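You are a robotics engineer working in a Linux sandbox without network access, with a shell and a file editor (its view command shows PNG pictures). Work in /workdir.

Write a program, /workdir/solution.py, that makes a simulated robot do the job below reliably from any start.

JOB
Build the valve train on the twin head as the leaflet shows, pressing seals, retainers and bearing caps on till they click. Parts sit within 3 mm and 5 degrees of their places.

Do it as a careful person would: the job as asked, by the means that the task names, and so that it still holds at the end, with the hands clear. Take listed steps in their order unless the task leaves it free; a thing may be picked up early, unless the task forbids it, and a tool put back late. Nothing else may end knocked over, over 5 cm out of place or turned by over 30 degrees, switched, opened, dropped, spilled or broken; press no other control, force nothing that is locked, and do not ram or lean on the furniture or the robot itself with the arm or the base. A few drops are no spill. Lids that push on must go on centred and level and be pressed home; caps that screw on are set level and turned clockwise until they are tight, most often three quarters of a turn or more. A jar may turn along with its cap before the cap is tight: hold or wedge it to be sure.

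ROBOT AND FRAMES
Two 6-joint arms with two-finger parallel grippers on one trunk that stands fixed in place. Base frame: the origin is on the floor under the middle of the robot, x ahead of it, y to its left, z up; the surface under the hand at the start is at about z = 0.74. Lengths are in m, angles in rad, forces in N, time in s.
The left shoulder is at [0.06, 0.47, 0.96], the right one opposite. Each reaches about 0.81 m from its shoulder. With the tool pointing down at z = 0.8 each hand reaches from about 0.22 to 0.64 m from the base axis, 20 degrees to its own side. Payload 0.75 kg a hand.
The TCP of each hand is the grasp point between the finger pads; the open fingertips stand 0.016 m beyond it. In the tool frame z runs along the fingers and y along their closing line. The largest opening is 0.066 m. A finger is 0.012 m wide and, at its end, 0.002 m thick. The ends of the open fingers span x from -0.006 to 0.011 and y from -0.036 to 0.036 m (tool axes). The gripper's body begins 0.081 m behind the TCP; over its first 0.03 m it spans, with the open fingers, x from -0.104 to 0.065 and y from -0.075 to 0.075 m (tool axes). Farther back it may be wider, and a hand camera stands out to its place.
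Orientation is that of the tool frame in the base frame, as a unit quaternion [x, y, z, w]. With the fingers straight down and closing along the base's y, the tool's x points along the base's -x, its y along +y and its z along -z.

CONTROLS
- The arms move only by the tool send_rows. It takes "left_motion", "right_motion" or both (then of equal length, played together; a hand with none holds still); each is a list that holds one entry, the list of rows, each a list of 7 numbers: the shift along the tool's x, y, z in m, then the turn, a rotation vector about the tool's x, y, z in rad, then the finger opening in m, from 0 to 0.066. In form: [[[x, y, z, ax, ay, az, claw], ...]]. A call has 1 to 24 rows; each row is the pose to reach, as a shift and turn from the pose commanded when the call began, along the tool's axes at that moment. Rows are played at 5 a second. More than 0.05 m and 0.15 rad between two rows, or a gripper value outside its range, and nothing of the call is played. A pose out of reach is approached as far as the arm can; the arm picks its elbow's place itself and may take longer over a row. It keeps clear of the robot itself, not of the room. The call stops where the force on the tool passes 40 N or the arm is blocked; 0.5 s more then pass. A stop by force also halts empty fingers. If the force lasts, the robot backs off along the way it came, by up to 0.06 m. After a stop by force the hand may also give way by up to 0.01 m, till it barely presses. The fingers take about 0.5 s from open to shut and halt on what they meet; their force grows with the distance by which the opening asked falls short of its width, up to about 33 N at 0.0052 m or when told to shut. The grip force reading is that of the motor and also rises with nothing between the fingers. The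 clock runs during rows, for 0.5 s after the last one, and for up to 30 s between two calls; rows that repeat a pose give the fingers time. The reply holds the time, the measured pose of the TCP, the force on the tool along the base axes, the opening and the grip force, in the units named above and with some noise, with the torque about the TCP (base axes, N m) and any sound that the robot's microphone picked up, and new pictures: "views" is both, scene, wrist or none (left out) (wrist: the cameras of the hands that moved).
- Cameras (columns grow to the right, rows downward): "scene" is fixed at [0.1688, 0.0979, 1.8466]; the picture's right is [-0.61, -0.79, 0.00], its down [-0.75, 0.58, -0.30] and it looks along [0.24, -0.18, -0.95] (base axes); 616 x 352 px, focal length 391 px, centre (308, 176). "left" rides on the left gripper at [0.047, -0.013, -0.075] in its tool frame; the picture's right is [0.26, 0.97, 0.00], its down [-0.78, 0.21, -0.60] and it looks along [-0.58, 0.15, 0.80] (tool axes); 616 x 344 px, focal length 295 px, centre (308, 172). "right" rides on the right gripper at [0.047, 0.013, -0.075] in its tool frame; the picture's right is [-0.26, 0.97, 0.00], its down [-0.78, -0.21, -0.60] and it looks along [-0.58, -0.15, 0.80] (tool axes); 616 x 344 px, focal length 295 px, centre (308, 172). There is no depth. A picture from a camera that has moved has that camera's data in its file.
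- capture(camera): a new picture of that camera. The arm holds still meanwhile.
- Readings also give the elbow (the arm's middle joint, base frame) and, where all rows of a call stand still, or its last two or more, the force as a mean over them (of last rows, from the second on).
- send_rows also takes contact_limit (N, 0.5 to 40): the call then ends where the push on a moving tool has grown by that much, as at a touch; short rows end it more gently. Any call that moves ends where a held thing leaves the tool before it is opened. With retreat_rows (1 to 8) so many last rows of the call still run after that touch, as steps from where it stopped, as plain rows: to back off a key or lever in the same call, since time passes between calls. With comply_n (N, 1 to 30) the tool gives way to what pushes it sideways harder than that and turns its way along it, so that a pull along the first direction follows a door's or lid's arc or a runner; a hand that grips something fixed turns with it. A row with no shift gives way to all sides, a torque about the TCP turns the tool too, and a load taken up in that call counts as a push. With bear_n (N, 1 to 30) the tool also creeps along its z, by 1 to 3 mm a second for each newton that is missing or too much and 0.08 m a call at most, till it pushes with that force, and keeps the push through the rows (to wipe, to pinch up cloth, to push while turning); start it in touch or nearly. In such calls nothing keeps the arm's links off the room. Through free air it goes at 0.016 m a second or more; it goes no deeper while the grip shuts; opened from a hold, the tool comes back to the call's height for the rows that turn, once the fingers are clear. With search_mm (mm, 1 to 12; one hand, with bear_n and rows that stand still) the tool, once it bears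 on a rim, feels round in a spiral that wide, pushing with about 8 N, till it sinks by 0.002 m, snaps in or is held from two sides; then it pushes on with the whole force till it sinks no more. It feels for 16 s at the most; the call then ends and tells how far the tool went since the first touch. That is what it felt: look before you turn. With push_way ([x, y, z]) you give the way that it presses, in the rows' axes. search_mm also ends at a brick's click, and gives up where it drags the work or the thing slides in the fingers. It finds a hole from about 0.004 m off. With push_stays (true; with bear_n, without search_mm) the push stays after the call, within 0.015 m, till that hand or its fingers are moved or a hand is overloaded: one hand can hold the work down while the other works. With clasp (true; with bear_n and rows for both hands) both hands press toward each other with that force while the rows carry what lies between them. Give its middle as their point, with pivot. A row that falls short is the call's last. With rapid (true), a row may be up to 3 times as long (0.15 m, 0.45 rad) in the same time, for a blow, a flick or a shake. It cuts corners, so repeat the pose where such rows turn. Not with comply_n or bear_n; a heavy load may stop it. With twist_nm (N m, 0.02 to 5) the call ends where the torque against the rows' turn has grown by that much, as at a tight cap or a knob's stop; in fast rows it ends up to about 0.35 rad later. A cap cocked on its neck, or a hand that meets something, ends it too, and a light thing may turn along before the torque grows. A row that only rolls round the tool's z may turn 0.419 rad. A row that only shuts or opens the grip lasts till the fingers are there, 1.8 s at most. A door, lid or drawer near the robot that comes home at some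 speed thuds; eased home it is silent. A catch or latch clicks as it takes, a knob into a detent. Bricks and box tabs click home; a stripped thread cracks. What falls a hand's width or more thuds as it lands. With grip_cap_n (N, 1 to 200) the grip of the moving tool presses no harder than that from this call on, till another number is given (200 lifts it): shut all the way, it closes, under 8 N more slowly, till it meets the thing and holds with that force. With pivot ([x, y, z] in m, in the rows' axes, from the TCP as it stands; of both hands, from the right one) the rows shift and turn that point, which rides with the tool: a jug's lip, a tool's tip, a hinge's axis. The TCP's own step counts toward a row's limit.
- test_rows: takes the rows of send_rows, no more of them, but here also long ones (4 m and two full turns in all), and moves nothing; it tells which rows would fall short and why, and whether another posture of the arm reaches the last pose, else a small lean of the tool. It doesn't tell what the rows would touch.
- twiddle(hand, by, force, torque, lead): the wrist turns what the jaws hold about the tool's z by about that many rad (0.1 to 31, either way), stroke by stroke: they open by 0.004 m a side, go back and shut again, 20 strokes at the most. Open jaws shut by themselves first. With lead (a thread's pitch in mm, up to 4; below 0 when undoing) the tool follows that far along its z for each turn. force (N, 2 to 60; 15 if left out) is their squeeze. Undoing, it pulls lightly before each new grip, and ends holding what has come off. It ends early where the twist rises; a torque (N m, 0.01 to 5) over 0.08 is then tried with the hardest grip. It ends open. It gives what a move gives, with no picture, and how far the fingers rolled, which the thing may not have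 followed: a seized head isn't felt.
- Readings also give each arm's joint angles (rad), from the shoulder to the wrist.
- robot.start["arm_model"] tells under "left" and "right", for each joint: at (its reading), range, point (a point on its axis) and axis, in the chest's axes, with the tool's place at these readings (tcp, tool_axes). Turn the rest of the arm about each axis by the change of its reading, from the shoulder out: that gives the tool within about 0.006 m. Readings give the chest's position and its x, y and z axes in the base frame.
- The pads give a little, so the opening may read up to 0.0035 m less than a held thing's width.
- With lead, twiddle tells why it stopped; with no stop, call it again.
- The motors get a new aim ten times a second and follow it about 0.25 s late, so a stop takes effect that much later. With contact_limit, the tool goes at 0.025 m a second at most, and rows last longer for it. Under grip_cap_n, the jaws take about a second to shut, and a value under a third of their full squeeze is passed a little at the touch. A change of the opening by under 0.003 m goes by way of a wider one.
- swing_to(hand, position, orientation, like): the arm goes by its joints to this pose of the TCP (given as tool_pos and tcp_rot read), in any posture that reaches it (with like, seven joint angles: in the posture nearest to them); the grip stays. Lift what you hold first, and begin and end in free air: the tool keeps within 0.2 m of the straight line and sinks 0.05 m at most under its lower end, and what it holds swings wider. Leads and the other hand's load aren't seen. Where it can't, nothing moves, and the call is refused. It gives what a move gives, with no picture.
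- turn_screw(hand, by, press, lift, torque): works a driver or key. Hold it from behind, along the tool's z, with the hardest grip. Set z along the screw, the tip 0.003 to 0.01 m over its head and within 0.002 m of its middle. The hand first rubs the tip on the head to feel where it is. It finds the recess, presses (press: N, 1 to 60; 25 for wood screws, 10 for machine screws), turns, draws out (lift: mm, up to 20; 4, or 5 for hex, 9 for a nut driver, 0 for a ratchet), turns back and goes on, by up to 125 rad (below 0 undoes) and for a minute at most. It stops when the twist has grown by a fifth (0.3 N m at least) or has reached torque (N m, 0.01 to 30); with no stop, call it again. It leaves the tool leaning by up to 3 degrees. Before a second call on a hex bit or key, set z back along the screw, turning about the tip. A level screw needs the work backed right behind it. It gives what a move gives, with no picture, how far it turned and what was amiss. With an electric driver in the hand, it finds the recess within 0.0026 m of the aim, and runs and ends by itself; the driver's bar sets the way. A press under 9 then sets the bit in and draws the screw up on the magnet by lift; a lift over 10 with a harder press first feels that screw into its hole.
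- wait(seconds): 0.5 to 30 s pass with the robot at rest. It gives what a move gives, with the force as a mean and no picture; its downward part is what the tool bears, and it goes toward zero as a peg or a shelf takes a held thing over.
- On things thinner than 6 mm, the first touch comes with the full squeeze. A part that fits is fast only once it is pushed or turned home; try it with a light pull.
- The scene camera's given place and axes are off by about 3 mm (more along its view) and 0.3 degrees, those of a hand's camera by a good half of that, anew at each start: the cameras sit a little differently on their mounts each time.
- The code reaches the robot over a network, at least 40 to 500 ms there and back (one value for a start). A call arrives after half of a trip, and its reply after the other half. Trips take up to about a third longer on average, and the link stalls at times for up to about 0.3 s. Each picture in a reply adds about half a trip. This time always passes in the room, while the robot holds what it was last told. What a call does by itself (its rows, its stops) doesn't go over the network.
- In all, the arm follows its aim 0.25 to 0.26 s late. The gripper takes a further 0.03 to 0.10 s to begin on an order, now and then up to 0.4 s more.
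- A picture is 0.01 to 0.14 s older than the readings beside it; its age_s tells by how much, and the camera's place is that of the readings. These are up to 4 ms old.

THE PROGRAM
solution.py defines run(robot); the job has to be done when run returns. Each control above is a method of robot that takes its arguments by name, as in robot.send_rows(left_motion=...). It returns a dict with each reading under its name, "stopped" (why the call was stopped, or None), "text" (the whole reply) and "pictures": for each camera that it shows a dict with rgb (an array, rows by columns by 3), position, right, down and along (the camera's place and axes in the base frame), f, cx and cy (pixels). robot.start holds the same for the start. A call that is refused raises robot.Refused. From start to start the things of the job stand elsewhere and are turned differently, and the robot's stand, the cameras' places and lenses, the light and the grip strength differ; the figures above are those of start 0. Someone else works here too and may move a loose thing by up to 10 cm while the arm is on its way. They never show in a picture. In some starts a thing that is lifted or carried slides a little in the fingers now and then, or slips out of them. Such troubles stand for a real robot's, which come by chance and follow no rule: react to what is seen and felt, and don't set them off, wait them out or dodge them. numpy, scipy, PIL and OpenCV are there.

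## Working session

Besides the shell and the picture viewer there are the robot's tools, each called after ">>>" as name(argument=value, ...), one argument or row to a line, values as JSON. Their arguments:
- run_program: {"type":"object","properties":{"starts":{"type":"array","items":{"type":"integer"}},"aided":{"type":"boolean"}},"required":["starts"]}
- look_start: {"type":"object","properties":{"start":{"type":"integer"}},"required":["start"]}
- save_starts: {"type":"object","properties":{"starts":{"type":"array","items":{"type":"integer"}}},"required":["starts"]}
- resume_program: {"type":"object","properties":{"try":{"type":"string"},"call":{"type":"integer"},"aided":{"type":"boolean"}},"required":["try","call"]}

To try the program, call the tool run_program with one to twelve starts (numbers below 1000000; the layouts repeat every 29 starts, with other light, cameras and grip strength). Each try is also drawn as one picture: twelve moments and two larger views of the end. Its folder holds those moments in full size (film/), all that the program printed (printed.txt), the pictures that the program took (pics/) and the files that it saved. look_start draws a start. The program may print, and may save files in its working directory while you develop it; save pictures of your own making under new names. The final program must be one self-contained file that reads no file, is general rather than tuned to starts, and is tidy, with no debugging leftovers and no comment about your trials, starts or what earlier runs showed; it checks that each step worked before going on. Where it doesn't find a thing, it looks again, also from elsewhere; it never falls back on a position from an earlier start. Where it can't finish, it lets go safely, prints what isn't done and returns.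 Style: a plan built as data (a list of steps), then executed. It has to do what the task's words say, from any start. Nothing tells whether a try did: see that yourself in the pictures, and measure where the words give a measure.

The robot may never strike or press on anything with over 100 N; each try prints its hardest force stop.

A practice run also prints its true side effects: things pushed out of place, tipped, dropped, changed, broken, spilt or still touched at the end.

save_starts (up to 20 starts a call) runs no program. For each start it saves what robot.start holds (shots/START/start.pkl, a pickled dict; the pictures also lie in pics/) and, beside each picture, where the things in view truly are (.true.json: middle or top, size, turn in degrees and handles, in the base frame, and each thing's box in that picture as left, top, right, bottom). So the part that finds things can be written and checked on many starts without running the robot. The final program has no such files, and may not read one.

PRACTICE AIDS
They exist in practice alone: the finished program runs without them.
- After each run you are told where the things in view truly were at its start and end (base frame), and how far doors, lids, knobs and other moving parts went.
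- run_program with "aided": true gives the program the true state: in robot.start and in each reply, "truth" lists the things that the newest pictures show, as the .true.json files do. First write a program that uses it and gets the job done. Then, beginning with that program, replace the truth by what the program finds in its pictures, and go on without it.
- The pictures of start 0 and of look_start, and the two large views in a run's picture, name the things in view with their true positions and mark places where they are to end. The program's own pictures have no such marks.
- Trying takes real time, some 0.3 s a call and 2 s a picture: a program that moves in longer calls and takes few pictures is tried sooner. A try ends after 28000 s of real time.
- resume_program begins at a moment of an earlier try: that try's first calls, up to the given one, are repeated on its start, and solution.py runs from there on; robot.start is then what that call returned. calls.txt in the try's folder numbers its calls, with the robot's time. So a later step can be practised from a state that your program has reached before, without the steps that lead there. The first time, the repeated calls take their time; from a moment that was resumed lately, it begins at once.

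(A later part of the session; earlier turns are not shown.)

```bash
cd /workdir; ls; ls dev src runs v | head -150
```

```text
dev
pics
runs
shots
solution.py
src
start0
v
dev:
ba0.py
finger.py
geo.py
kin.py
mont.py
x2.py
xlib.py
zoom.py

runs:
003_start3
004_start0
005_start0
006_start11
006_start23
006_start6
006_start9
007_start0

src:
a_base.py
b_edges.py

v:
a.png
b.png
```

```bash
cd /workdir; cat src/a_base.py; cat src/b_edges.py; cat dev/kin.py; cat dev/x2.py; cat dev/geo.py
```

```text
import math

import cv2
import numpy as np
from scipy.optimize import least_squares
from scipy.spatial.transform import Rotation

cv2.setNumThreads(1)
MM = 1e-3
DEG = math.pi / 180
EX, EY, EZ = np.eye(3)
HANDS = ("left", "right")


# ---------------------------------------------------------------- geometry

def turn(vector):
    return cv2.Rodrigues(np.asarray(vector, float).reshape(3, 1))[0]


def turn_of(matrix):
    return Rotation.from_matrix(matrix).as_rotvec()


def about_z(angle):
    c, s = math.cos(angle), math.sin(angle)
    return np.array([[c, -s, 0], [s, c, 0], [0, 0, 1.0]])


def about_y(angle):
    c, s = math.cos(angle), math.sin(angle)
    return np.array([[c, 0, s], [0, 1, 0], [-s, 0, c]])


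def norm(vector):
    return float(np.linalg.norm(vector))


def unit(vector):
    return np.asarray(vector, float) / (np.linalg.norm(vector, axis=-1, keepdims=True) + 1e-12)


def wrap(angle):
    return (angle + math.pi) % (2 * math.pi) - math.pi


def turn_between(a, b):
    """The shortest turn that takes the direction a to the direction b."""
    axis = np.cross(a, b)
    if norm(axis) < 1e-9:
        axis = np.cross(a, EX if abs(a[0]) < 0.9 else EY) * 1e-9
    return turn(axis / norm(axis) * math.atan2(norm(axis), np.dot(a, b)))


def angle_between(a, b):
    return math.atan2(norm(np.cross(a, b)), np.dot(a, b))


class Pose:
    """A place and a turn; a @ b chains poses, a(points) maps points."""

    def __init__(self, p=(0, 0, 0), r=None):
        self.p = np.array(p, float)
        self.r = np.eye(3) if r is None else np.array(r, float)

    def __matmul__(self, other):
        return Pose(self.p + self.r @ other.p, self.r @ other.r)

    def __call__(self, points):
        return np.asarray(points) @ self.r.T + self.p

    @property
    def inv(self):
        return Pose(-self.p @ self.r, self.r.T)

    @property
    def yaw(self):
        return math.atan2(self.r[1, 0], self.r[0, 0])

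    def shifted(self, shift):
        return Pose(self.p + shift, self.r)

    def nudged(self, step, pivot=None):
        """Shifted by step[:3] and turned by step[3:] about the pivot, in outer axes."""
        pivot = self.p if pivot is None else pivot
        r = turn(step[3:])
        return Pose(pivot + r @ (self.p - pivot) + step[:3], r @ self.r)

    def step_from(self, other):
        return np.r_[self.p - other.p, turn_of(self.r @ other.r.T)]


def level(x, y, z, yaw=0.0):
    return Pose((x, y, z), about_z(yaw))


# ---------------------------------------------------------------- wire models

class Shape:
    """Sample points along a thing's edges, and the solids that hide them. Given in mm."""

    def __init__(self, spacing=2.0):
        self.spacing = spacing
        self.points, self.tangents = np.zeros((0, 3)), np.zeros((0, 3))
        self.boxes, self.rods, self.flanks = [], [], []

    def _add(self, points, tangents):
        self.points = np.vstack([self.points, points * MM])
        self.tangents = np.vstack([self.tangents, unit(tangents)])

    def _along(self, a, b):
        n = max(2, int(round(norm(b - a) / self.spacing)))
        return a + np.outer((np.arange(n) + 0.5) / n, b - a)

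    def line(self, a, b):
        a, b = np.array(a, float), np.array(b, float)
        points = self._along(a, b)
        self._add(points, np.tile(b - a, (len(points), 1)))

    def rectangle(self, x0, x1, y0, y1, z):
        corners = [(x0, y0, z), (x1, y0, z), (x1, y1, z), (x0, y1, z)]
        for i in range(4):
            self.line(corners[i - 1], corners[i])

    def ring(self, centre, radius, axes=(EX, EY), arc=(0, 360)):
        n = max(10, int(round(radius * (arc[1] - arc[0]) * DEG / self.spacing * 1.3)))
        a = (arc[0] + (np.arange(n) + 0.5) / n * (arc[1] - arc[0]))[:, None] * DEG
        u, v = axes
        self._add(np.array(centre) + radius * (np.cos(a) * u + np.sin(a) * v), np.cos(a) * v - np.sin(a) * u)

    def box(self, x0, x1, y0, y1, z0, z1, edges=""):
        """A solid block; edges names those that show: t(op), b(ottom), u(pright)."""
        self.boxes.append(np.sort([[x0, y0, z0], [x1, y1, z1]], axis=0) * MM)
        if "t" in edges:
            self.rectangle(x0, x1, y0, y1, z1)
        if "b" in edges:
            self.rectangle(x0, x1, y0, y1, z0)
        if "u" in edges:
            for x in (x0, x1):
                for y in (y0, y1):
                    self.line((x, y, z0), (x, y, z1))

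    def rod(self, a, b, radius, edges="s"):
        """A solid cylinder; edges names those that show: s(ides), its ends a and b."""
        a, b = np.array(a, float), np.array(b, float)
        axis = unit(b - a)
        self.rods.append(np.r_[a * MM, axis, norm(b - a) * MM, radius * MM])
        u = unit(np.cross(EY, axis))
        for name, end in (("a", a), ("b", b)):
            if name in edges:
                self.ring(end, radius, (u, np.cross(axis, u)))
        if "s" in edges:
            self.flanks.append((self._along(a, b) * MM, axis, radius * MM))

    def outline(self, eye):
        """Edge points and their directions as seen from eye, in the shape's own frame."""
        points, tangents = [self.points], [self.tangents]
        for spine, axis, radius in self.flanks:
            across = eye - spine[0] - axis * np.dot(eye - spine[0], axis)
            far = norm(across)
            if far > 1.5 * radius:
                toward, aside = across / far * radius ** 2 / far, np.cross(axis, across / far)
                aside = aside * radius * math.sqrt(1 - (radius / far) ** 2)
                points += [spine + toward + aside, spine + toward - aside]
                tangents += [np.tile(axis, (2 * len(spine), 1))]
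        return np.vstack(points), np.vstack(tangents)

    def hides(self, points, eye, grow=-0.35 * MM):
        """Which points (own frame) lie behind or in one of the solids."""
        way = eye - points
        hidden = np.zeros(len(points), bool)
        if self.boxes:
            boxes = np.array(self.boxes)
            inverse = 1 / np.where(abs(way) < 1e-9, 1e-9, way)
            t0 = (boxes[:, None, 0] - grow - points) * inverse
            t1 = (boxes[:, None, 1] + grow - points) * inverse
            enter, leave = np.minimum(t0, t1).max(2), np.maximum(t0, t1).min(2)
            hidden |= (np.maximum(enter, 0) < np.minimum(leave, 1)).any(0)
        if self.rods:
            rods = np.array(self.rods)
            axis, length, radius = rods[:, 3:6], rods[:, 6:7], rods[:, 7:8] + grow
            offset = points - rods[:, None, :3]
            h, dh = np.einsum("kni,ki->kn", offset, axis), axis @ way.T
            dh = np.where(abs(dh) < 1e-9, 1e-9, dh)
            a = (way ** 2).sum(1) - dh ** 2 + 1e-12
            b = np.einsum("kni,ni->kn", offset, way) - h * dh
            square = b * b - a * ((offset ** 2).sum(2) - h * h - radius ** 2)
            root = np.sqrt(np.maximum(square, 0))
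            t0, t1 = (-grow - h) / dh, (length + grow - h) / dh
            enter = np.maximum(np.maximum((-b - root) / a, np.minimum(t0, t1)), 0)
            leave = np.minimum(np.minimum((root - b) / a, np.maximum(t0, t1)), 1)
            hidden |= ((square > 0) & (enter < leave)).any(0)
        return hidden


# ---------------------------------------------------------------- pictures

class View:
    """A picture with its camera's pose (x right, y down, z along)."""

    def __init__(self, picture):
        self.rgb = np.asarray(picture["rgb"], np.float32)
        self.f = float(picture["f"])
        self.centre = np.array([picture["cx"] - 0.5, picture["cy"] - 0.5])
        u, _, v = np.linalg.svd(np.array([picture["right"], picture["down"], picture["along"]], float).T)
        self.told = Pose(picture["position"], u @ v)
        self.pose = self.told
        self.covered = np.zeros(self.rgb.shape[:2], np.uint8)
        self._slopes = None

    def project(self, points):
        local = (np.asarray(points) - self.pose.p) @ self.pose.r
        depth = np.maximum(local[..., 2:], 1e-3)
        return local[..., :2] / depth * self.f + self.centre

    def depth(self, points):
        return (np.asarray(points) - self.pose.p) @ self.pose.r[:, 2]

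    def ray(self, pixels):
        flat = (np.asarray(pixels, float) - self.centre) / self.f
        return np.concatenate([flat, np.ones(flat.shape[:-1] + (1,))], -1) @ self.pose.r.T

    def at_height(self, pixels, z):
        rays = self.ray(pixels)
        return self.pose.p + rays * (z - self.pose.p[2]) / np.minimum(rays[..., 2:], -1e-3)

    def open_at(self, pixels, margin=2):
        """Which pixels lie in the picture and are not behind a finger."""
        h, w = self.covered.shape
        u, v = np.moveaxis(np.rint(np.clip(pixels, -1, 1e4)).astype(int), -1, 0)
        inside = (u >= margin) & (v >= margin) & (u < w - margin) & (v < h - margin)
        return inside & (self.covered[np.clip(v, 0, h - 1), np.clip(u, 0, w - 1)] == 0)

    def shows(self, points, margin=2):
        return self.open_at(self.project(points), margin) & (self.depth(points) > 0.02)

    def sample(self, image, pixels):
        pixels = np.asarray(pixels, np.float32)
        flat = pixels.reshape(-1, pixels.shape[-2], 2)
        found = cv2.remap(image, flat[..., 0], flat[..., 1], cv2.INTER_LINEAR, borderMode=cv2.BORDER_REPLICATE)
        return found.reshape(pixels.shape[:-1] + image.shape[2:])

    def colour(self, points):
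        return self.sample(self.rgb, self.project(points))

    @property
    def slopes(self):
        if self._slopes is None:
            self._slopes = slopes_of(self.rgb)
        return self._slopes


def slopes_of(image):
    smooth = cv2.GaussianBlur(image, (0, 0), 0.7)
    return [cv2.Scharr(smooth, cv2.CV_32F, dx, 1 - dx) / 32 for dx in (1, 0)]


def edge_profiles(view, pixels, normals, reach, slopes=None):
    """How strong an edge lies across each normal, at whole pixels from -reach to reach."""
    spots = pixels[:, None] + np.arange(-reach, reach + 1)[:, None] * normals[:, None]
    gx, gy = (view.sample(s, spots).reshape(len(pixels), 2 * reach + 1, -1) for s in slopes or view.slopes)
    nx, ny = normals[:, 0, None, None], normals[:, 1, None, None]
    across = np.sqrt(((gx * nx + gy * ny) ** 2).mean(2))
    along = np.sqrt(((gy * nx - gx * ny) ** 2).mean(2))
    return across, (along < 0.55 * across + 0.5) & view.open_at(spots, 1)


def find_edges(view, pixels, normals, reach, slopes=None, keep=3):
    """The few strongest edges along each normal: their offsets (px) and strengths (0 to 1)."""
    strength, valid = edge_profiles(view, pixels, normals, reach + 1, slopes)
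    before, here, after = strength[:, :-2], strength[:, 1:-1], strength[:, 2:]
    peaks = np.where((here >= before) & (here > after) & valid[:, 1:-1] & (here > 2.5), here, 0)
    offsets = np.arange(-reach, reach + 1) + 0.5 * (after - before) / np.maximum(2 * here - before - after, 1e-3)
    best = np.argsort(-peaks, 1)[:, :keep]
    peaks = np.take_along_axis(peaks, best, 1)
    weights = np.minimum(peaks / 12, 1) * np.sqrt(peaks / (peaks[:, :1] + 1e-6))
    return np.where(peaks > 0, np.take_along_axis(offsets, best, 1), 99), weights


def visible_edges(view, bodies, blockers=()):
    """The edge points of the bodies (shape, pose) that the view shows, with their normals in it."""
    eye = view.pose.p
    points, tangents = [], []
    for shape, pose in bodies:
        p, t = shape.outline(pose.inv(eye))
        points.append(pose(p))
        tangents.append(t @ pose.r.T)
    points, tangents = np.vstack(points), np.vstack(tangents)
    keep = view.shows(points, 3)
    points, tangents = points[keep], tangents[keep]
    for group, grow in ((bodies, -0.35 * MM), (blockers, 1.2 * MM)):
        for shape, pose in group:
            back = pose.inv
            keep = ~shape.hides(back(points), back(eye), grow)
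            points, tangents = points[keep], tangents[keep]
    pixels = view.project(points)
    ahead = view.project(points + 0.1 * MM * tangents) - pixels
    normals = unit(ahead)[:, ::-1] * (1, -1)
    heading = np.rint(np.arctan2(normals[:, 1], normals[:, 0]) * 4 / math.pi) % 4
    cells = np.floor(pixels / 2.5) @ (4, 4000) + heading
    keep = np.unique(cells, return_index=True)[1]
    return points[keep], pixels[keep], normals[keep]


def edge_jacobian(view, points, normals, pivot):
    """Pixels along each normal for a shift of the points and a turn about the pivot."""
    local = (points - view.pose.p) @ view.pose.r
    slope = np.c_[normals, -(normals * local[:, :2]).sum(1) / local[:, 2]] * (view.f / local[:, 2:])
    slope = slope @ view.pose.r.T
    return np.c_[slope, np.cross(points - pivot, slope)]


def spread(shift, tilt, spin=None, height=None):
    """The weight matrix of a guess that is good to so many mm and degrees."""
    sigma = np.r_[np.array([shift, shift, shift if height is None else height]) * MM,
                  np.array([tilt, tilt, tilt if spin is None else spin]) * DEG]
    return np.diag(sigma ** -2.0)


class Fit:
    """Where a thing's edges fit best, how well, and how sure that is."""

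    def __init__(self, pose, share=0.0, count=0, weight=None, cost=0.0):
        self.pose, self.share, self.count, self.cost = pose, share, count, cost
        self.weight = np.zeros((6, 6)) if weight is None else weight


def fit_edges(views, shapes, guess, prior, reaches=(6, 3, 2), blockers=(), anchor=None, slopes=None):
    """Moves a rigid group of shapes (shape, pose in the group) till its edges lie on the views' edges."""
    pose, anchor = guess, anchor or guess
    result = Fit(pose)
    for reach in reaches:
        rows, offsets, strengths = [], [], []
        for view in views:
            points, pixels, normals = visible_edges(view, [(s, pose @ p) for s, p in shapes], blockers)
            if len(points):
                found, strength = find_edges(view, pixels, normals, reach, slopes)
                rows.append(edge_jacobian(view, points, normals, pose.p))
                offsets.append(found)
                strengths.append(strength)
        if sum(map(len, rows)) < 6:
            return Fit(pose)
        rows, offsets, strengths = np.vstack(rows), np.vstack(offsets), np.vstack(strengths)
        drift, step = pose.step_from(anchor), np.zeros(6)
        for scale in np.geomspace(0.7 * reach, max(0.5, 0.15 * reach), 6):
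            miss = offsets - (rows @ step)[:, None]
            votes = strengths * np.exp(-0.5 * (miss / scale) ** 2)
            votes /= (votes.sum(1, keepdims=True) + 0.15) * max(scale, 0.8) ** 2
            weight = rows.T @ (rows * votes.sum(1)[:, None])
            step += np.linalg.solve(weight + prior, rows.T @ (votes * miss).sum(1) - prior @ (drift + step))
        miss = offsets - (rows @ step)[:, None]
        hits = (np.minimum(2 * strengths, 1) * np.exp(-0.5 * (miss / 0.8) ** 2)).max(1)
        pose = pose.nudged(step)
        result = Fit(pose, hits.mean(), hits.sum(), weight, (drift + step) @ prior @ (drift + step))
    return result
import numpy as np
from scipy.spatial.transform import Rotation as Rot
def rv(v): return Rot.from_rotvec(np.asarray(v,float)).as_matrix()
def tovec(R): return Rot.from_matrix(R).as_rotvec()
def Rz(a): c,s=np.cos(a),np.sin(a); return np.array([[c,-s,0],[s,c,0],[0,0,1.]])
def Ry(a): c,s=np.cos(a),np.sin(a); return np.array([[c,0,s],[0,1,0],[-s,0,c]])
SG={'left':-1,'right':1}
IDX=[0,1,3,4,5,6]
G=dict(l1=.3058,off=.1956,l2=.3002,l3=.1997)
def fk(h,q,G=G):
    s=SG[h]; R=Rz(s*q[0]); p=np.array([.06,-.47*s,.96])
    p=p+R@Ry(q[1]+G['off'])@[0,0,G['l1']]; R=R@Ry(q[1]+q[2]); p=p+R@[0,0,G['l2']]
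    R=R@Rz(s*q[3])@Ry(q[4])@Rz(s*q[5]); return p+R@[0,0,G['l3']],R
def ik(h,p,R,G=G):
    s=SG[h]; w=p-R[:,2]*G['l3']-[.06,-.47*s,.96]; a=np.arctan2(w[1],w[0]); r=np.hypot(w[0],w[1]); d=np.hypot(r,w[2])
    l1,l2=G['l1'],G['l2']; e=np.arccos(np.clip((d*d-l1*l1-l2*l2)/(2*l1*l2),-1,1))
    u=np.arctan2(r,w[2])-np.arctan2(l2*np.sin(e),l1+l2*np.cos(e))
    M=(Rz(a)@Ry(u+e)).T@R
    b=np.arccos(np.clip(M[2,2],-1,1)); c=np.arctan2(M[1,2],M[0,2]); f=np.arctan2(M[2,1],-M[2,0])
    return np.array([s*a,u-G['off'],e+G['off'],s*c,b,s*f])
import pickle,time
DOWN=np.diag([-1.,1,-1])
SH={'left':np.array([.06,.47,.96]),'right':np.array([.06,-.47,.96])}
def ori(az,tilt=0): return Rz(np.radians(az))@Ry(-np.radians(tilt))@DOWN
LOG=[]
class X:
    def __init__(s,robot):
        s.r=robot; s.last=robot.start; s.cmd={}; s.claw={}
        for h in SH: s.cmd[h]=(s.pose(h)[0]+[0,0,.001],DOWN.copy()); s.claw[h]=.066
        s.rec('start',robot.start)
    def pose(s,h): return np.array(s.last[h+'_tool_pos']),Rot.from_quat(s.last[h+'_tcp_rot']).as_matrix()
    def q(s,h): return ik(h,*s.pose(h))
    def rec(s,tag,r):
        s.last={**s.last,**r}; LOG.append((tag,r,dict(s.cmd)))
        for l in r['text'].split('\n'):
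            if not l.startswith(('left_','right_','chest','time','taken')) and 'joints allow' not in l: print('   !',l)
        return r
    def save(s): pickle.dump(LOG,open('log.pkl','wb'))
    def play(s,paths,tag='move',**kw):
        n=max(len(p) for p in paths.values()); views=kw.pop('views',None)
        for a in range(0,n,16):
            k=dict(kw)
            for h,P in paths.items():
                P=(P+[P[-1]]*n)[:n][a:a+16]; c,C=s.cmd[h]
                k[h+'_motion']=[[[*map(float,C.T@(p-c)),*map(float,tovec(C.T@R)),float(s.claw[h])] for p,R in P]]
                s.cmd[h]=P[-1]
            if views and a+16>=n: k['views']=views
            r=s.rec(tag,s.r.send_rows(**k))
            if r['stopped']:
                for h in paths: s.cmd[h]=s.pose(h)
                break
        return r
    def jpath(s,h,q1):
        q0=ik(h,*s.cmd[h]); n=1
        while True:
            P=[fk(h,q0+(q1-q0)*i/n) for i in range(n+1)]
            if all(np.linalg.norm(a[0]-b[0])<.045 and np.linalg.norm(tovec(a[1].T@b[1]))<.125 for a,b in zip(P,P[1:])): return P[1:]
            n+=1
    def go(s,tag='move',views=None,**T): return s.play({h:s.jpath(h,ik(h,*t)) for h,t in T.items()},tag,views=views)
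def polar(h,az,r,z,tilt=0,daz=0):
    a=az*SG[h]; return SH[h]*[1,1,0]+[r*np.cos(np.radians(a)),r*np.sin(np.radians(a)),z],ori(a+daz*SG[h],tilt)
CAM={'left':np.array([.047,-.013,-.075]),'right':np.array([.047,.013,-.075])}
def lookat(h,target,az,tilt,dist):
    R=ori(az,tilt); d=-CAM[h]/np.linalg.norm(CAM[h])
    return np.asarray(target)-R@d*(dist-.0895)+[0,0,.006],R
import sys,glob,pickle,json
src=''.join(open(f).read() for f in sorted(glob.glob('/workdir/src/[ab]_*.py'))); exec(src)
sys.path.insert(0,'/workdir/dev'); import kin
np.set_printoptions(precision=2,suppress=True,linewidth=180)
def darkmask(v):
    g=cv2.GaussianBlur(v.rgb.max(2),(0,0),1.5); return g
def draw(v,bodies,blockers=(),s=3,box=None,col=(0,0,255),im=None):
    if im is None: im=cv2.resize((255*(v.rgb[...,::-1]/255)**.8).astype(np.uint8),None,fx=s,fy=s,interpolation=cv2.INTER_CUBIC)
    p,u,n=visible_edges(v,bodies,blockers)
    for a in u: cv2.circle(im,tuple(np.rint(((a+.5)*s-.5)*4).astype(int)),4,col,-1,cv2.LINE_AA,2)
    if box=='auto':
        lo=np.maximum(u.min(0)-8,0).astype(int)*s; hi=(u.max(0)+8).astype(int)*s; im=im[lo[1]:hi[1],lo[0]:hi[0]]
    return im
def tile(ims,cols,fn,rot=True):
    H=max(i.shape[0] for i in ims);W=max(i.shape[1] for i in ims)
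    ims=[cv2.copyMakeBorder(np.ascontiguousarray(i[::-1,::-1]) if rot else i,0,H-i.shape[0],0,W-i.shape[1],0) for i in ims]
    while len(ims)%cols: ims.append(ims[0]*0)
    cv2.imwrite(fn,np.vstack([np.hstack(ims[i:i+cols]) for i in range(0,len(ims),cols)]))
```

View /workdir/start0/pics/000_scene.png

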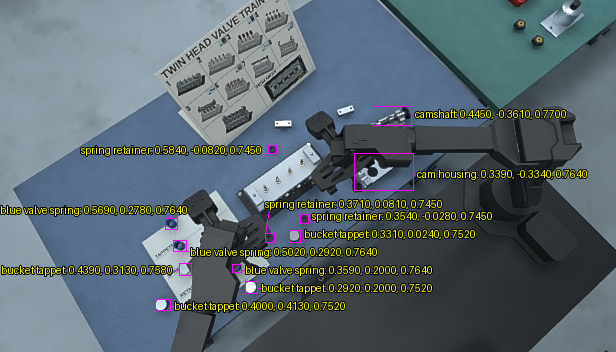

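```bash
cd /workdir; ls runs/007_start0 runs/007_start0/pics runs/005_start0/pics; cat dev/mont.py dev/zoom.py; python dev/mont.py v/a.png 2 1.5 r runs/007_start0/pics/023*right.png runs/007_start0/pics/026*right.png runs/007_start0/pics/029*right.png runs/007_start0/pics/033*right.png runs/007_start0/pics/036*.png runs/007_start0/pics/038*.png
```

```text
runs/005_start0/pics:
000_left.json
000_left.png
000_right.json
000_right.png
000_scene.json
000_scene.png
002_right.json
002_right.png
003_right.json
003_right.png
005_right.json
005_right.png
006_right.json
006_right.png
007_right.json
007_right.png
008_right.json
008_right.png
010_right.json
010_right.png
011_right.json
011_right.png
014_right.json
014_right.png
015_right.json
015_right.png
016_right.json
016_right.png
017_right.json
017_right.png
019_right.json
019_right.png
020_right.json
020_right.png
021_right.json
021_right.png
023_right.json
023_right.png
024_right.json
024_right.png
025_right.json
025_right.png
028_right.json
028_right.png
029_right.json
029_right.png
033_left.json
033_left.png
034_left.json
034_left.png
037_left.json
037_left.png
038_left.json
038_left.png
041_left.json
041_left.png
042_left.json
042_left.png
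044_left.json
044_left.png
046_left.json
046_left.png

runs/007_start0:
calls.txt
film
film.png
log.pkl
pics
printed.txt
solution.py

runs/007_start0/pics:
000_left.json
000_left.png
000_right.json
000_right.png
000_scene.json
000_scene.png
002_left.json
002_left.png
002_right.json
002_right.png
003_left.json
003_left.png
003_right.json
003_right.png
005_left.json
005_left.png
005_right.json
005_right.png
006_left.json
006_left.png
006_right.json
006_right.png
007_left.json
007_left.png
007_right.json
007_right.png
009_left.json
009_left.png
009_right.json
009_right.png
013_left.json
013_left.png
015_left.json
015_left.png
019_left.json
019_left.png
023_right.json
023_right.png
026_right.json
026_right.png
027_right.json
027_right.png
029_right.json
029_right.png
030_right.json
030_right.png
032_right.json
032_right.png
033_right.json
033_right.png
035_right.json
035_right.png
036_right.json
036_right.png
038_right.json
038_right.png
039_right.json
039_right.png
040_right.json
040_right.png
import sys,cv2,numpy as np
# mont.py out cols scale [r] files...
out,cols,sc=sys.argv[1],int(sys.argv[2]),float(sys.argv[3]); fs=sys.argv[4:]
rot=fs[0]=='r'
if rot: fs=fs[1:]
ims=[]
for f in fs:
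    im=cv2.imread(f)
    if rot: im=cv2.rotate(im,cv2.ROTATE_180)
    im=cv2.resize(im,None,fx=sc,fy=sc,interpolation=cv2.INTER_CUBIC if sc>=1 else cv2.INTER_AREA)
    cv2.putText(im,f.split('/')[-1][:-4],(4,14),0,0.5,(0,255,255),1); ims.append(im)
H=max(i.shape[0] for i in ims);W=max(i.shape[1] for i in ims)
ims=[cv2.copyMakeBorder(i,0,H-i.shape[0],0,W-i.shape[1],0) for i in ims]
while len(ims)%cols: ims.append(ims[0]*0)
cv2.imwrite(out,np.vstack([np.hstack(ims[i:i+cols]) for i in range(0,len(ims),cols)]))
import sys,cv2,numpy as np
# zoom.py out  file x0 y0 x1 y1 scale ... (coords in the picture turned by 180 deg)
a=sys.argv[2:]; ims=[]
for i in range(0,len(a),6):
    im=cv2.rotate(cv2.imread(a[i]),cv2.ROTATE_180); x0,y0,x1,y1,s=map(int,a[i+1:i+6])
    im=(255*(im[y0:y1,x0:x1]/255.)**.75).astype(np.uint8)
    ims.append(cv2.resize(im,None,fx=s,fy=s,interpolation=cv2.INTER_CUBIC))
H=max(i.shape[0] for i in ims)
cv2.imwrite(sys.argv[1],np.hstack([cv2.copyMakeBorder(i,0,H-i.shape[0],0,0,0) for i in ims]))
```

View /workdir/v/a.png

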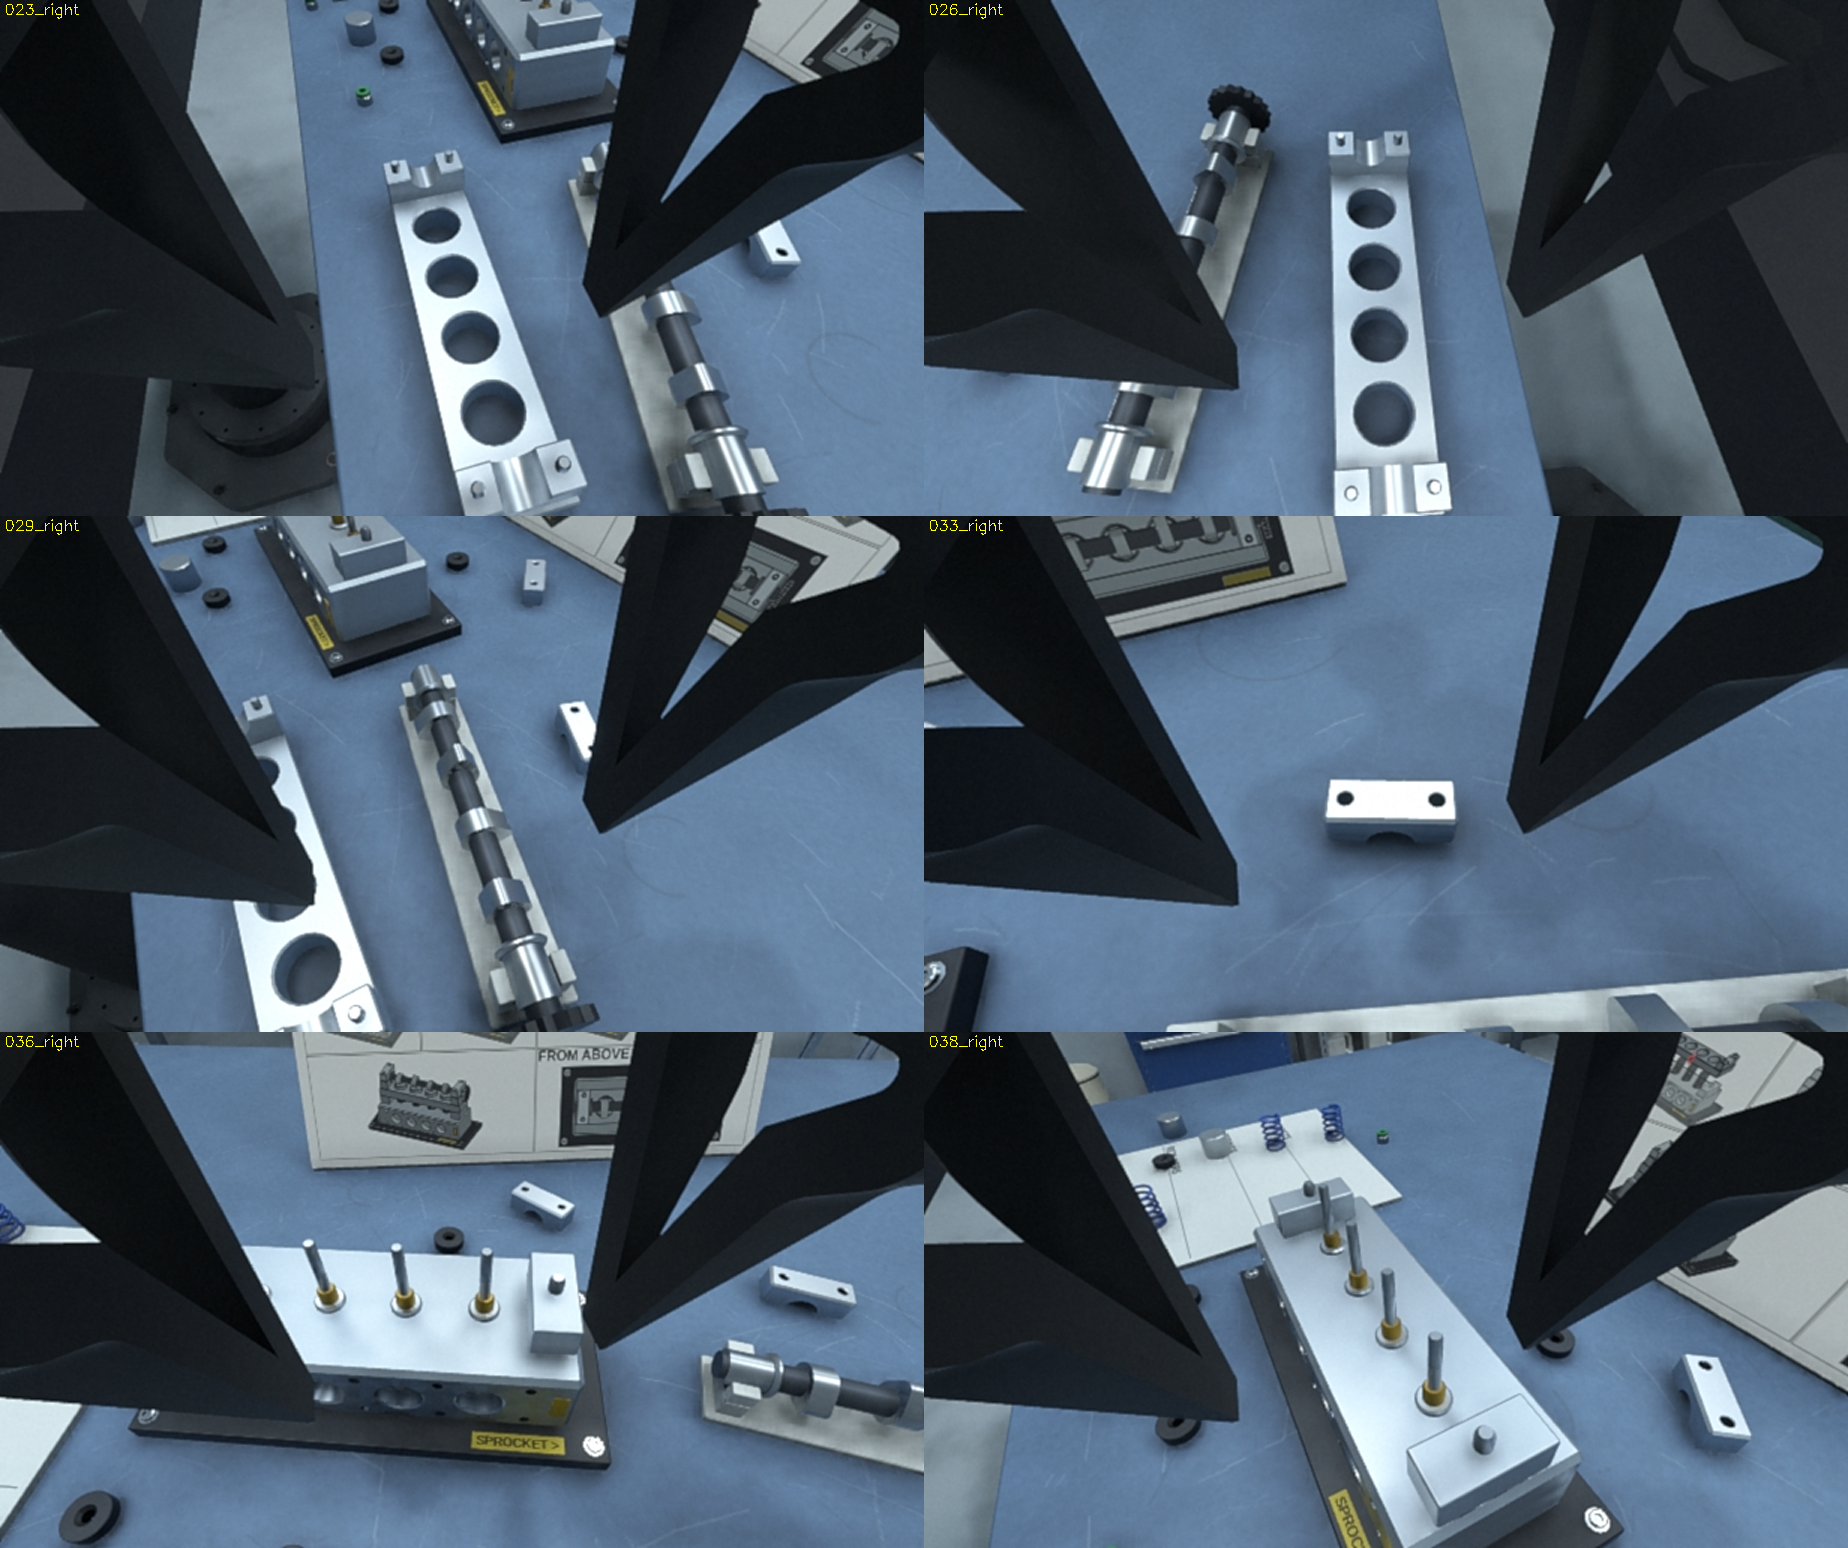

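```bash
cd /workdir; cat dev/finger.py; python dev/mont.py v/a.png 2 1.5 r runs/007_start0/pics/002_left.png runs/007_start0/pics/002_right.png runs/007_start0/pics/006_left.png runs/007_start0/pics/006_right.png runs/007_start0/pics/009_left.png runs/007_start0/pics/009_right.png
```

```text
exec(open('/workdir/dev/geo.py').read())
L=pickle.load(open('/workdir/runs/007_start0/log.pkl','rb'))
S=[r for t,r,c in L if t=='gap']
def tcam(r,h):
    v=View(r['pictures'][h]); T=Pose(r[h+'_tool_pos'],Rotation.from_quat(r[h+'_tcp_rot']).as_matrix()); return T.inv@v.told
for h in HANDS:
    C=[tcam(r,h) for t,r,c in L if h in r.get('pictures',{}) and h+'_tool_pos' in r]
    print(h,np.mean([c.p for c in C],0)*1e3,np.std([c.p for c in C],0)*1e3); print(np.array2string(np.mean([c.r for c in C],0).T,precision=4), np.array2string(Rotation.from_matrix([c.r for c in C]).mean().as_rotvec(),precision=4))
v=View(S[0]['pictures']['left']); v.pose=tcam(S[0],'left')
def px(u,w,s=4,x0=180,y0=150): return np.array([615.5-x0-(u+.5)/s,343.5-y0-(w+.5)/s])
def tri(name,a,b,g=(66,24)):
    # same point on finger at two gaps
    def f(x):
        return np.r_[tuple(v.project(np.array([x[0],sg*(x[1]+gg/2),x[2]])*MM)-p for p,gg in ((a,g[0]),(b,g[1])))]
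    r=least_squares(f,[0,0,10]); print(name,r.x,r.fun)
sg=1
tri('L far',px(165,172),px(382,219)); tri('L near',px(118,261),px(346,317)); tri('L notch',px(76,79),px(323,132))
sg=-1
tri('R far',px(890,342),px(643,286)); tri('R near',px(882,451),px(622,388)); tri('R notch',px(982,284),px(687,213))
```

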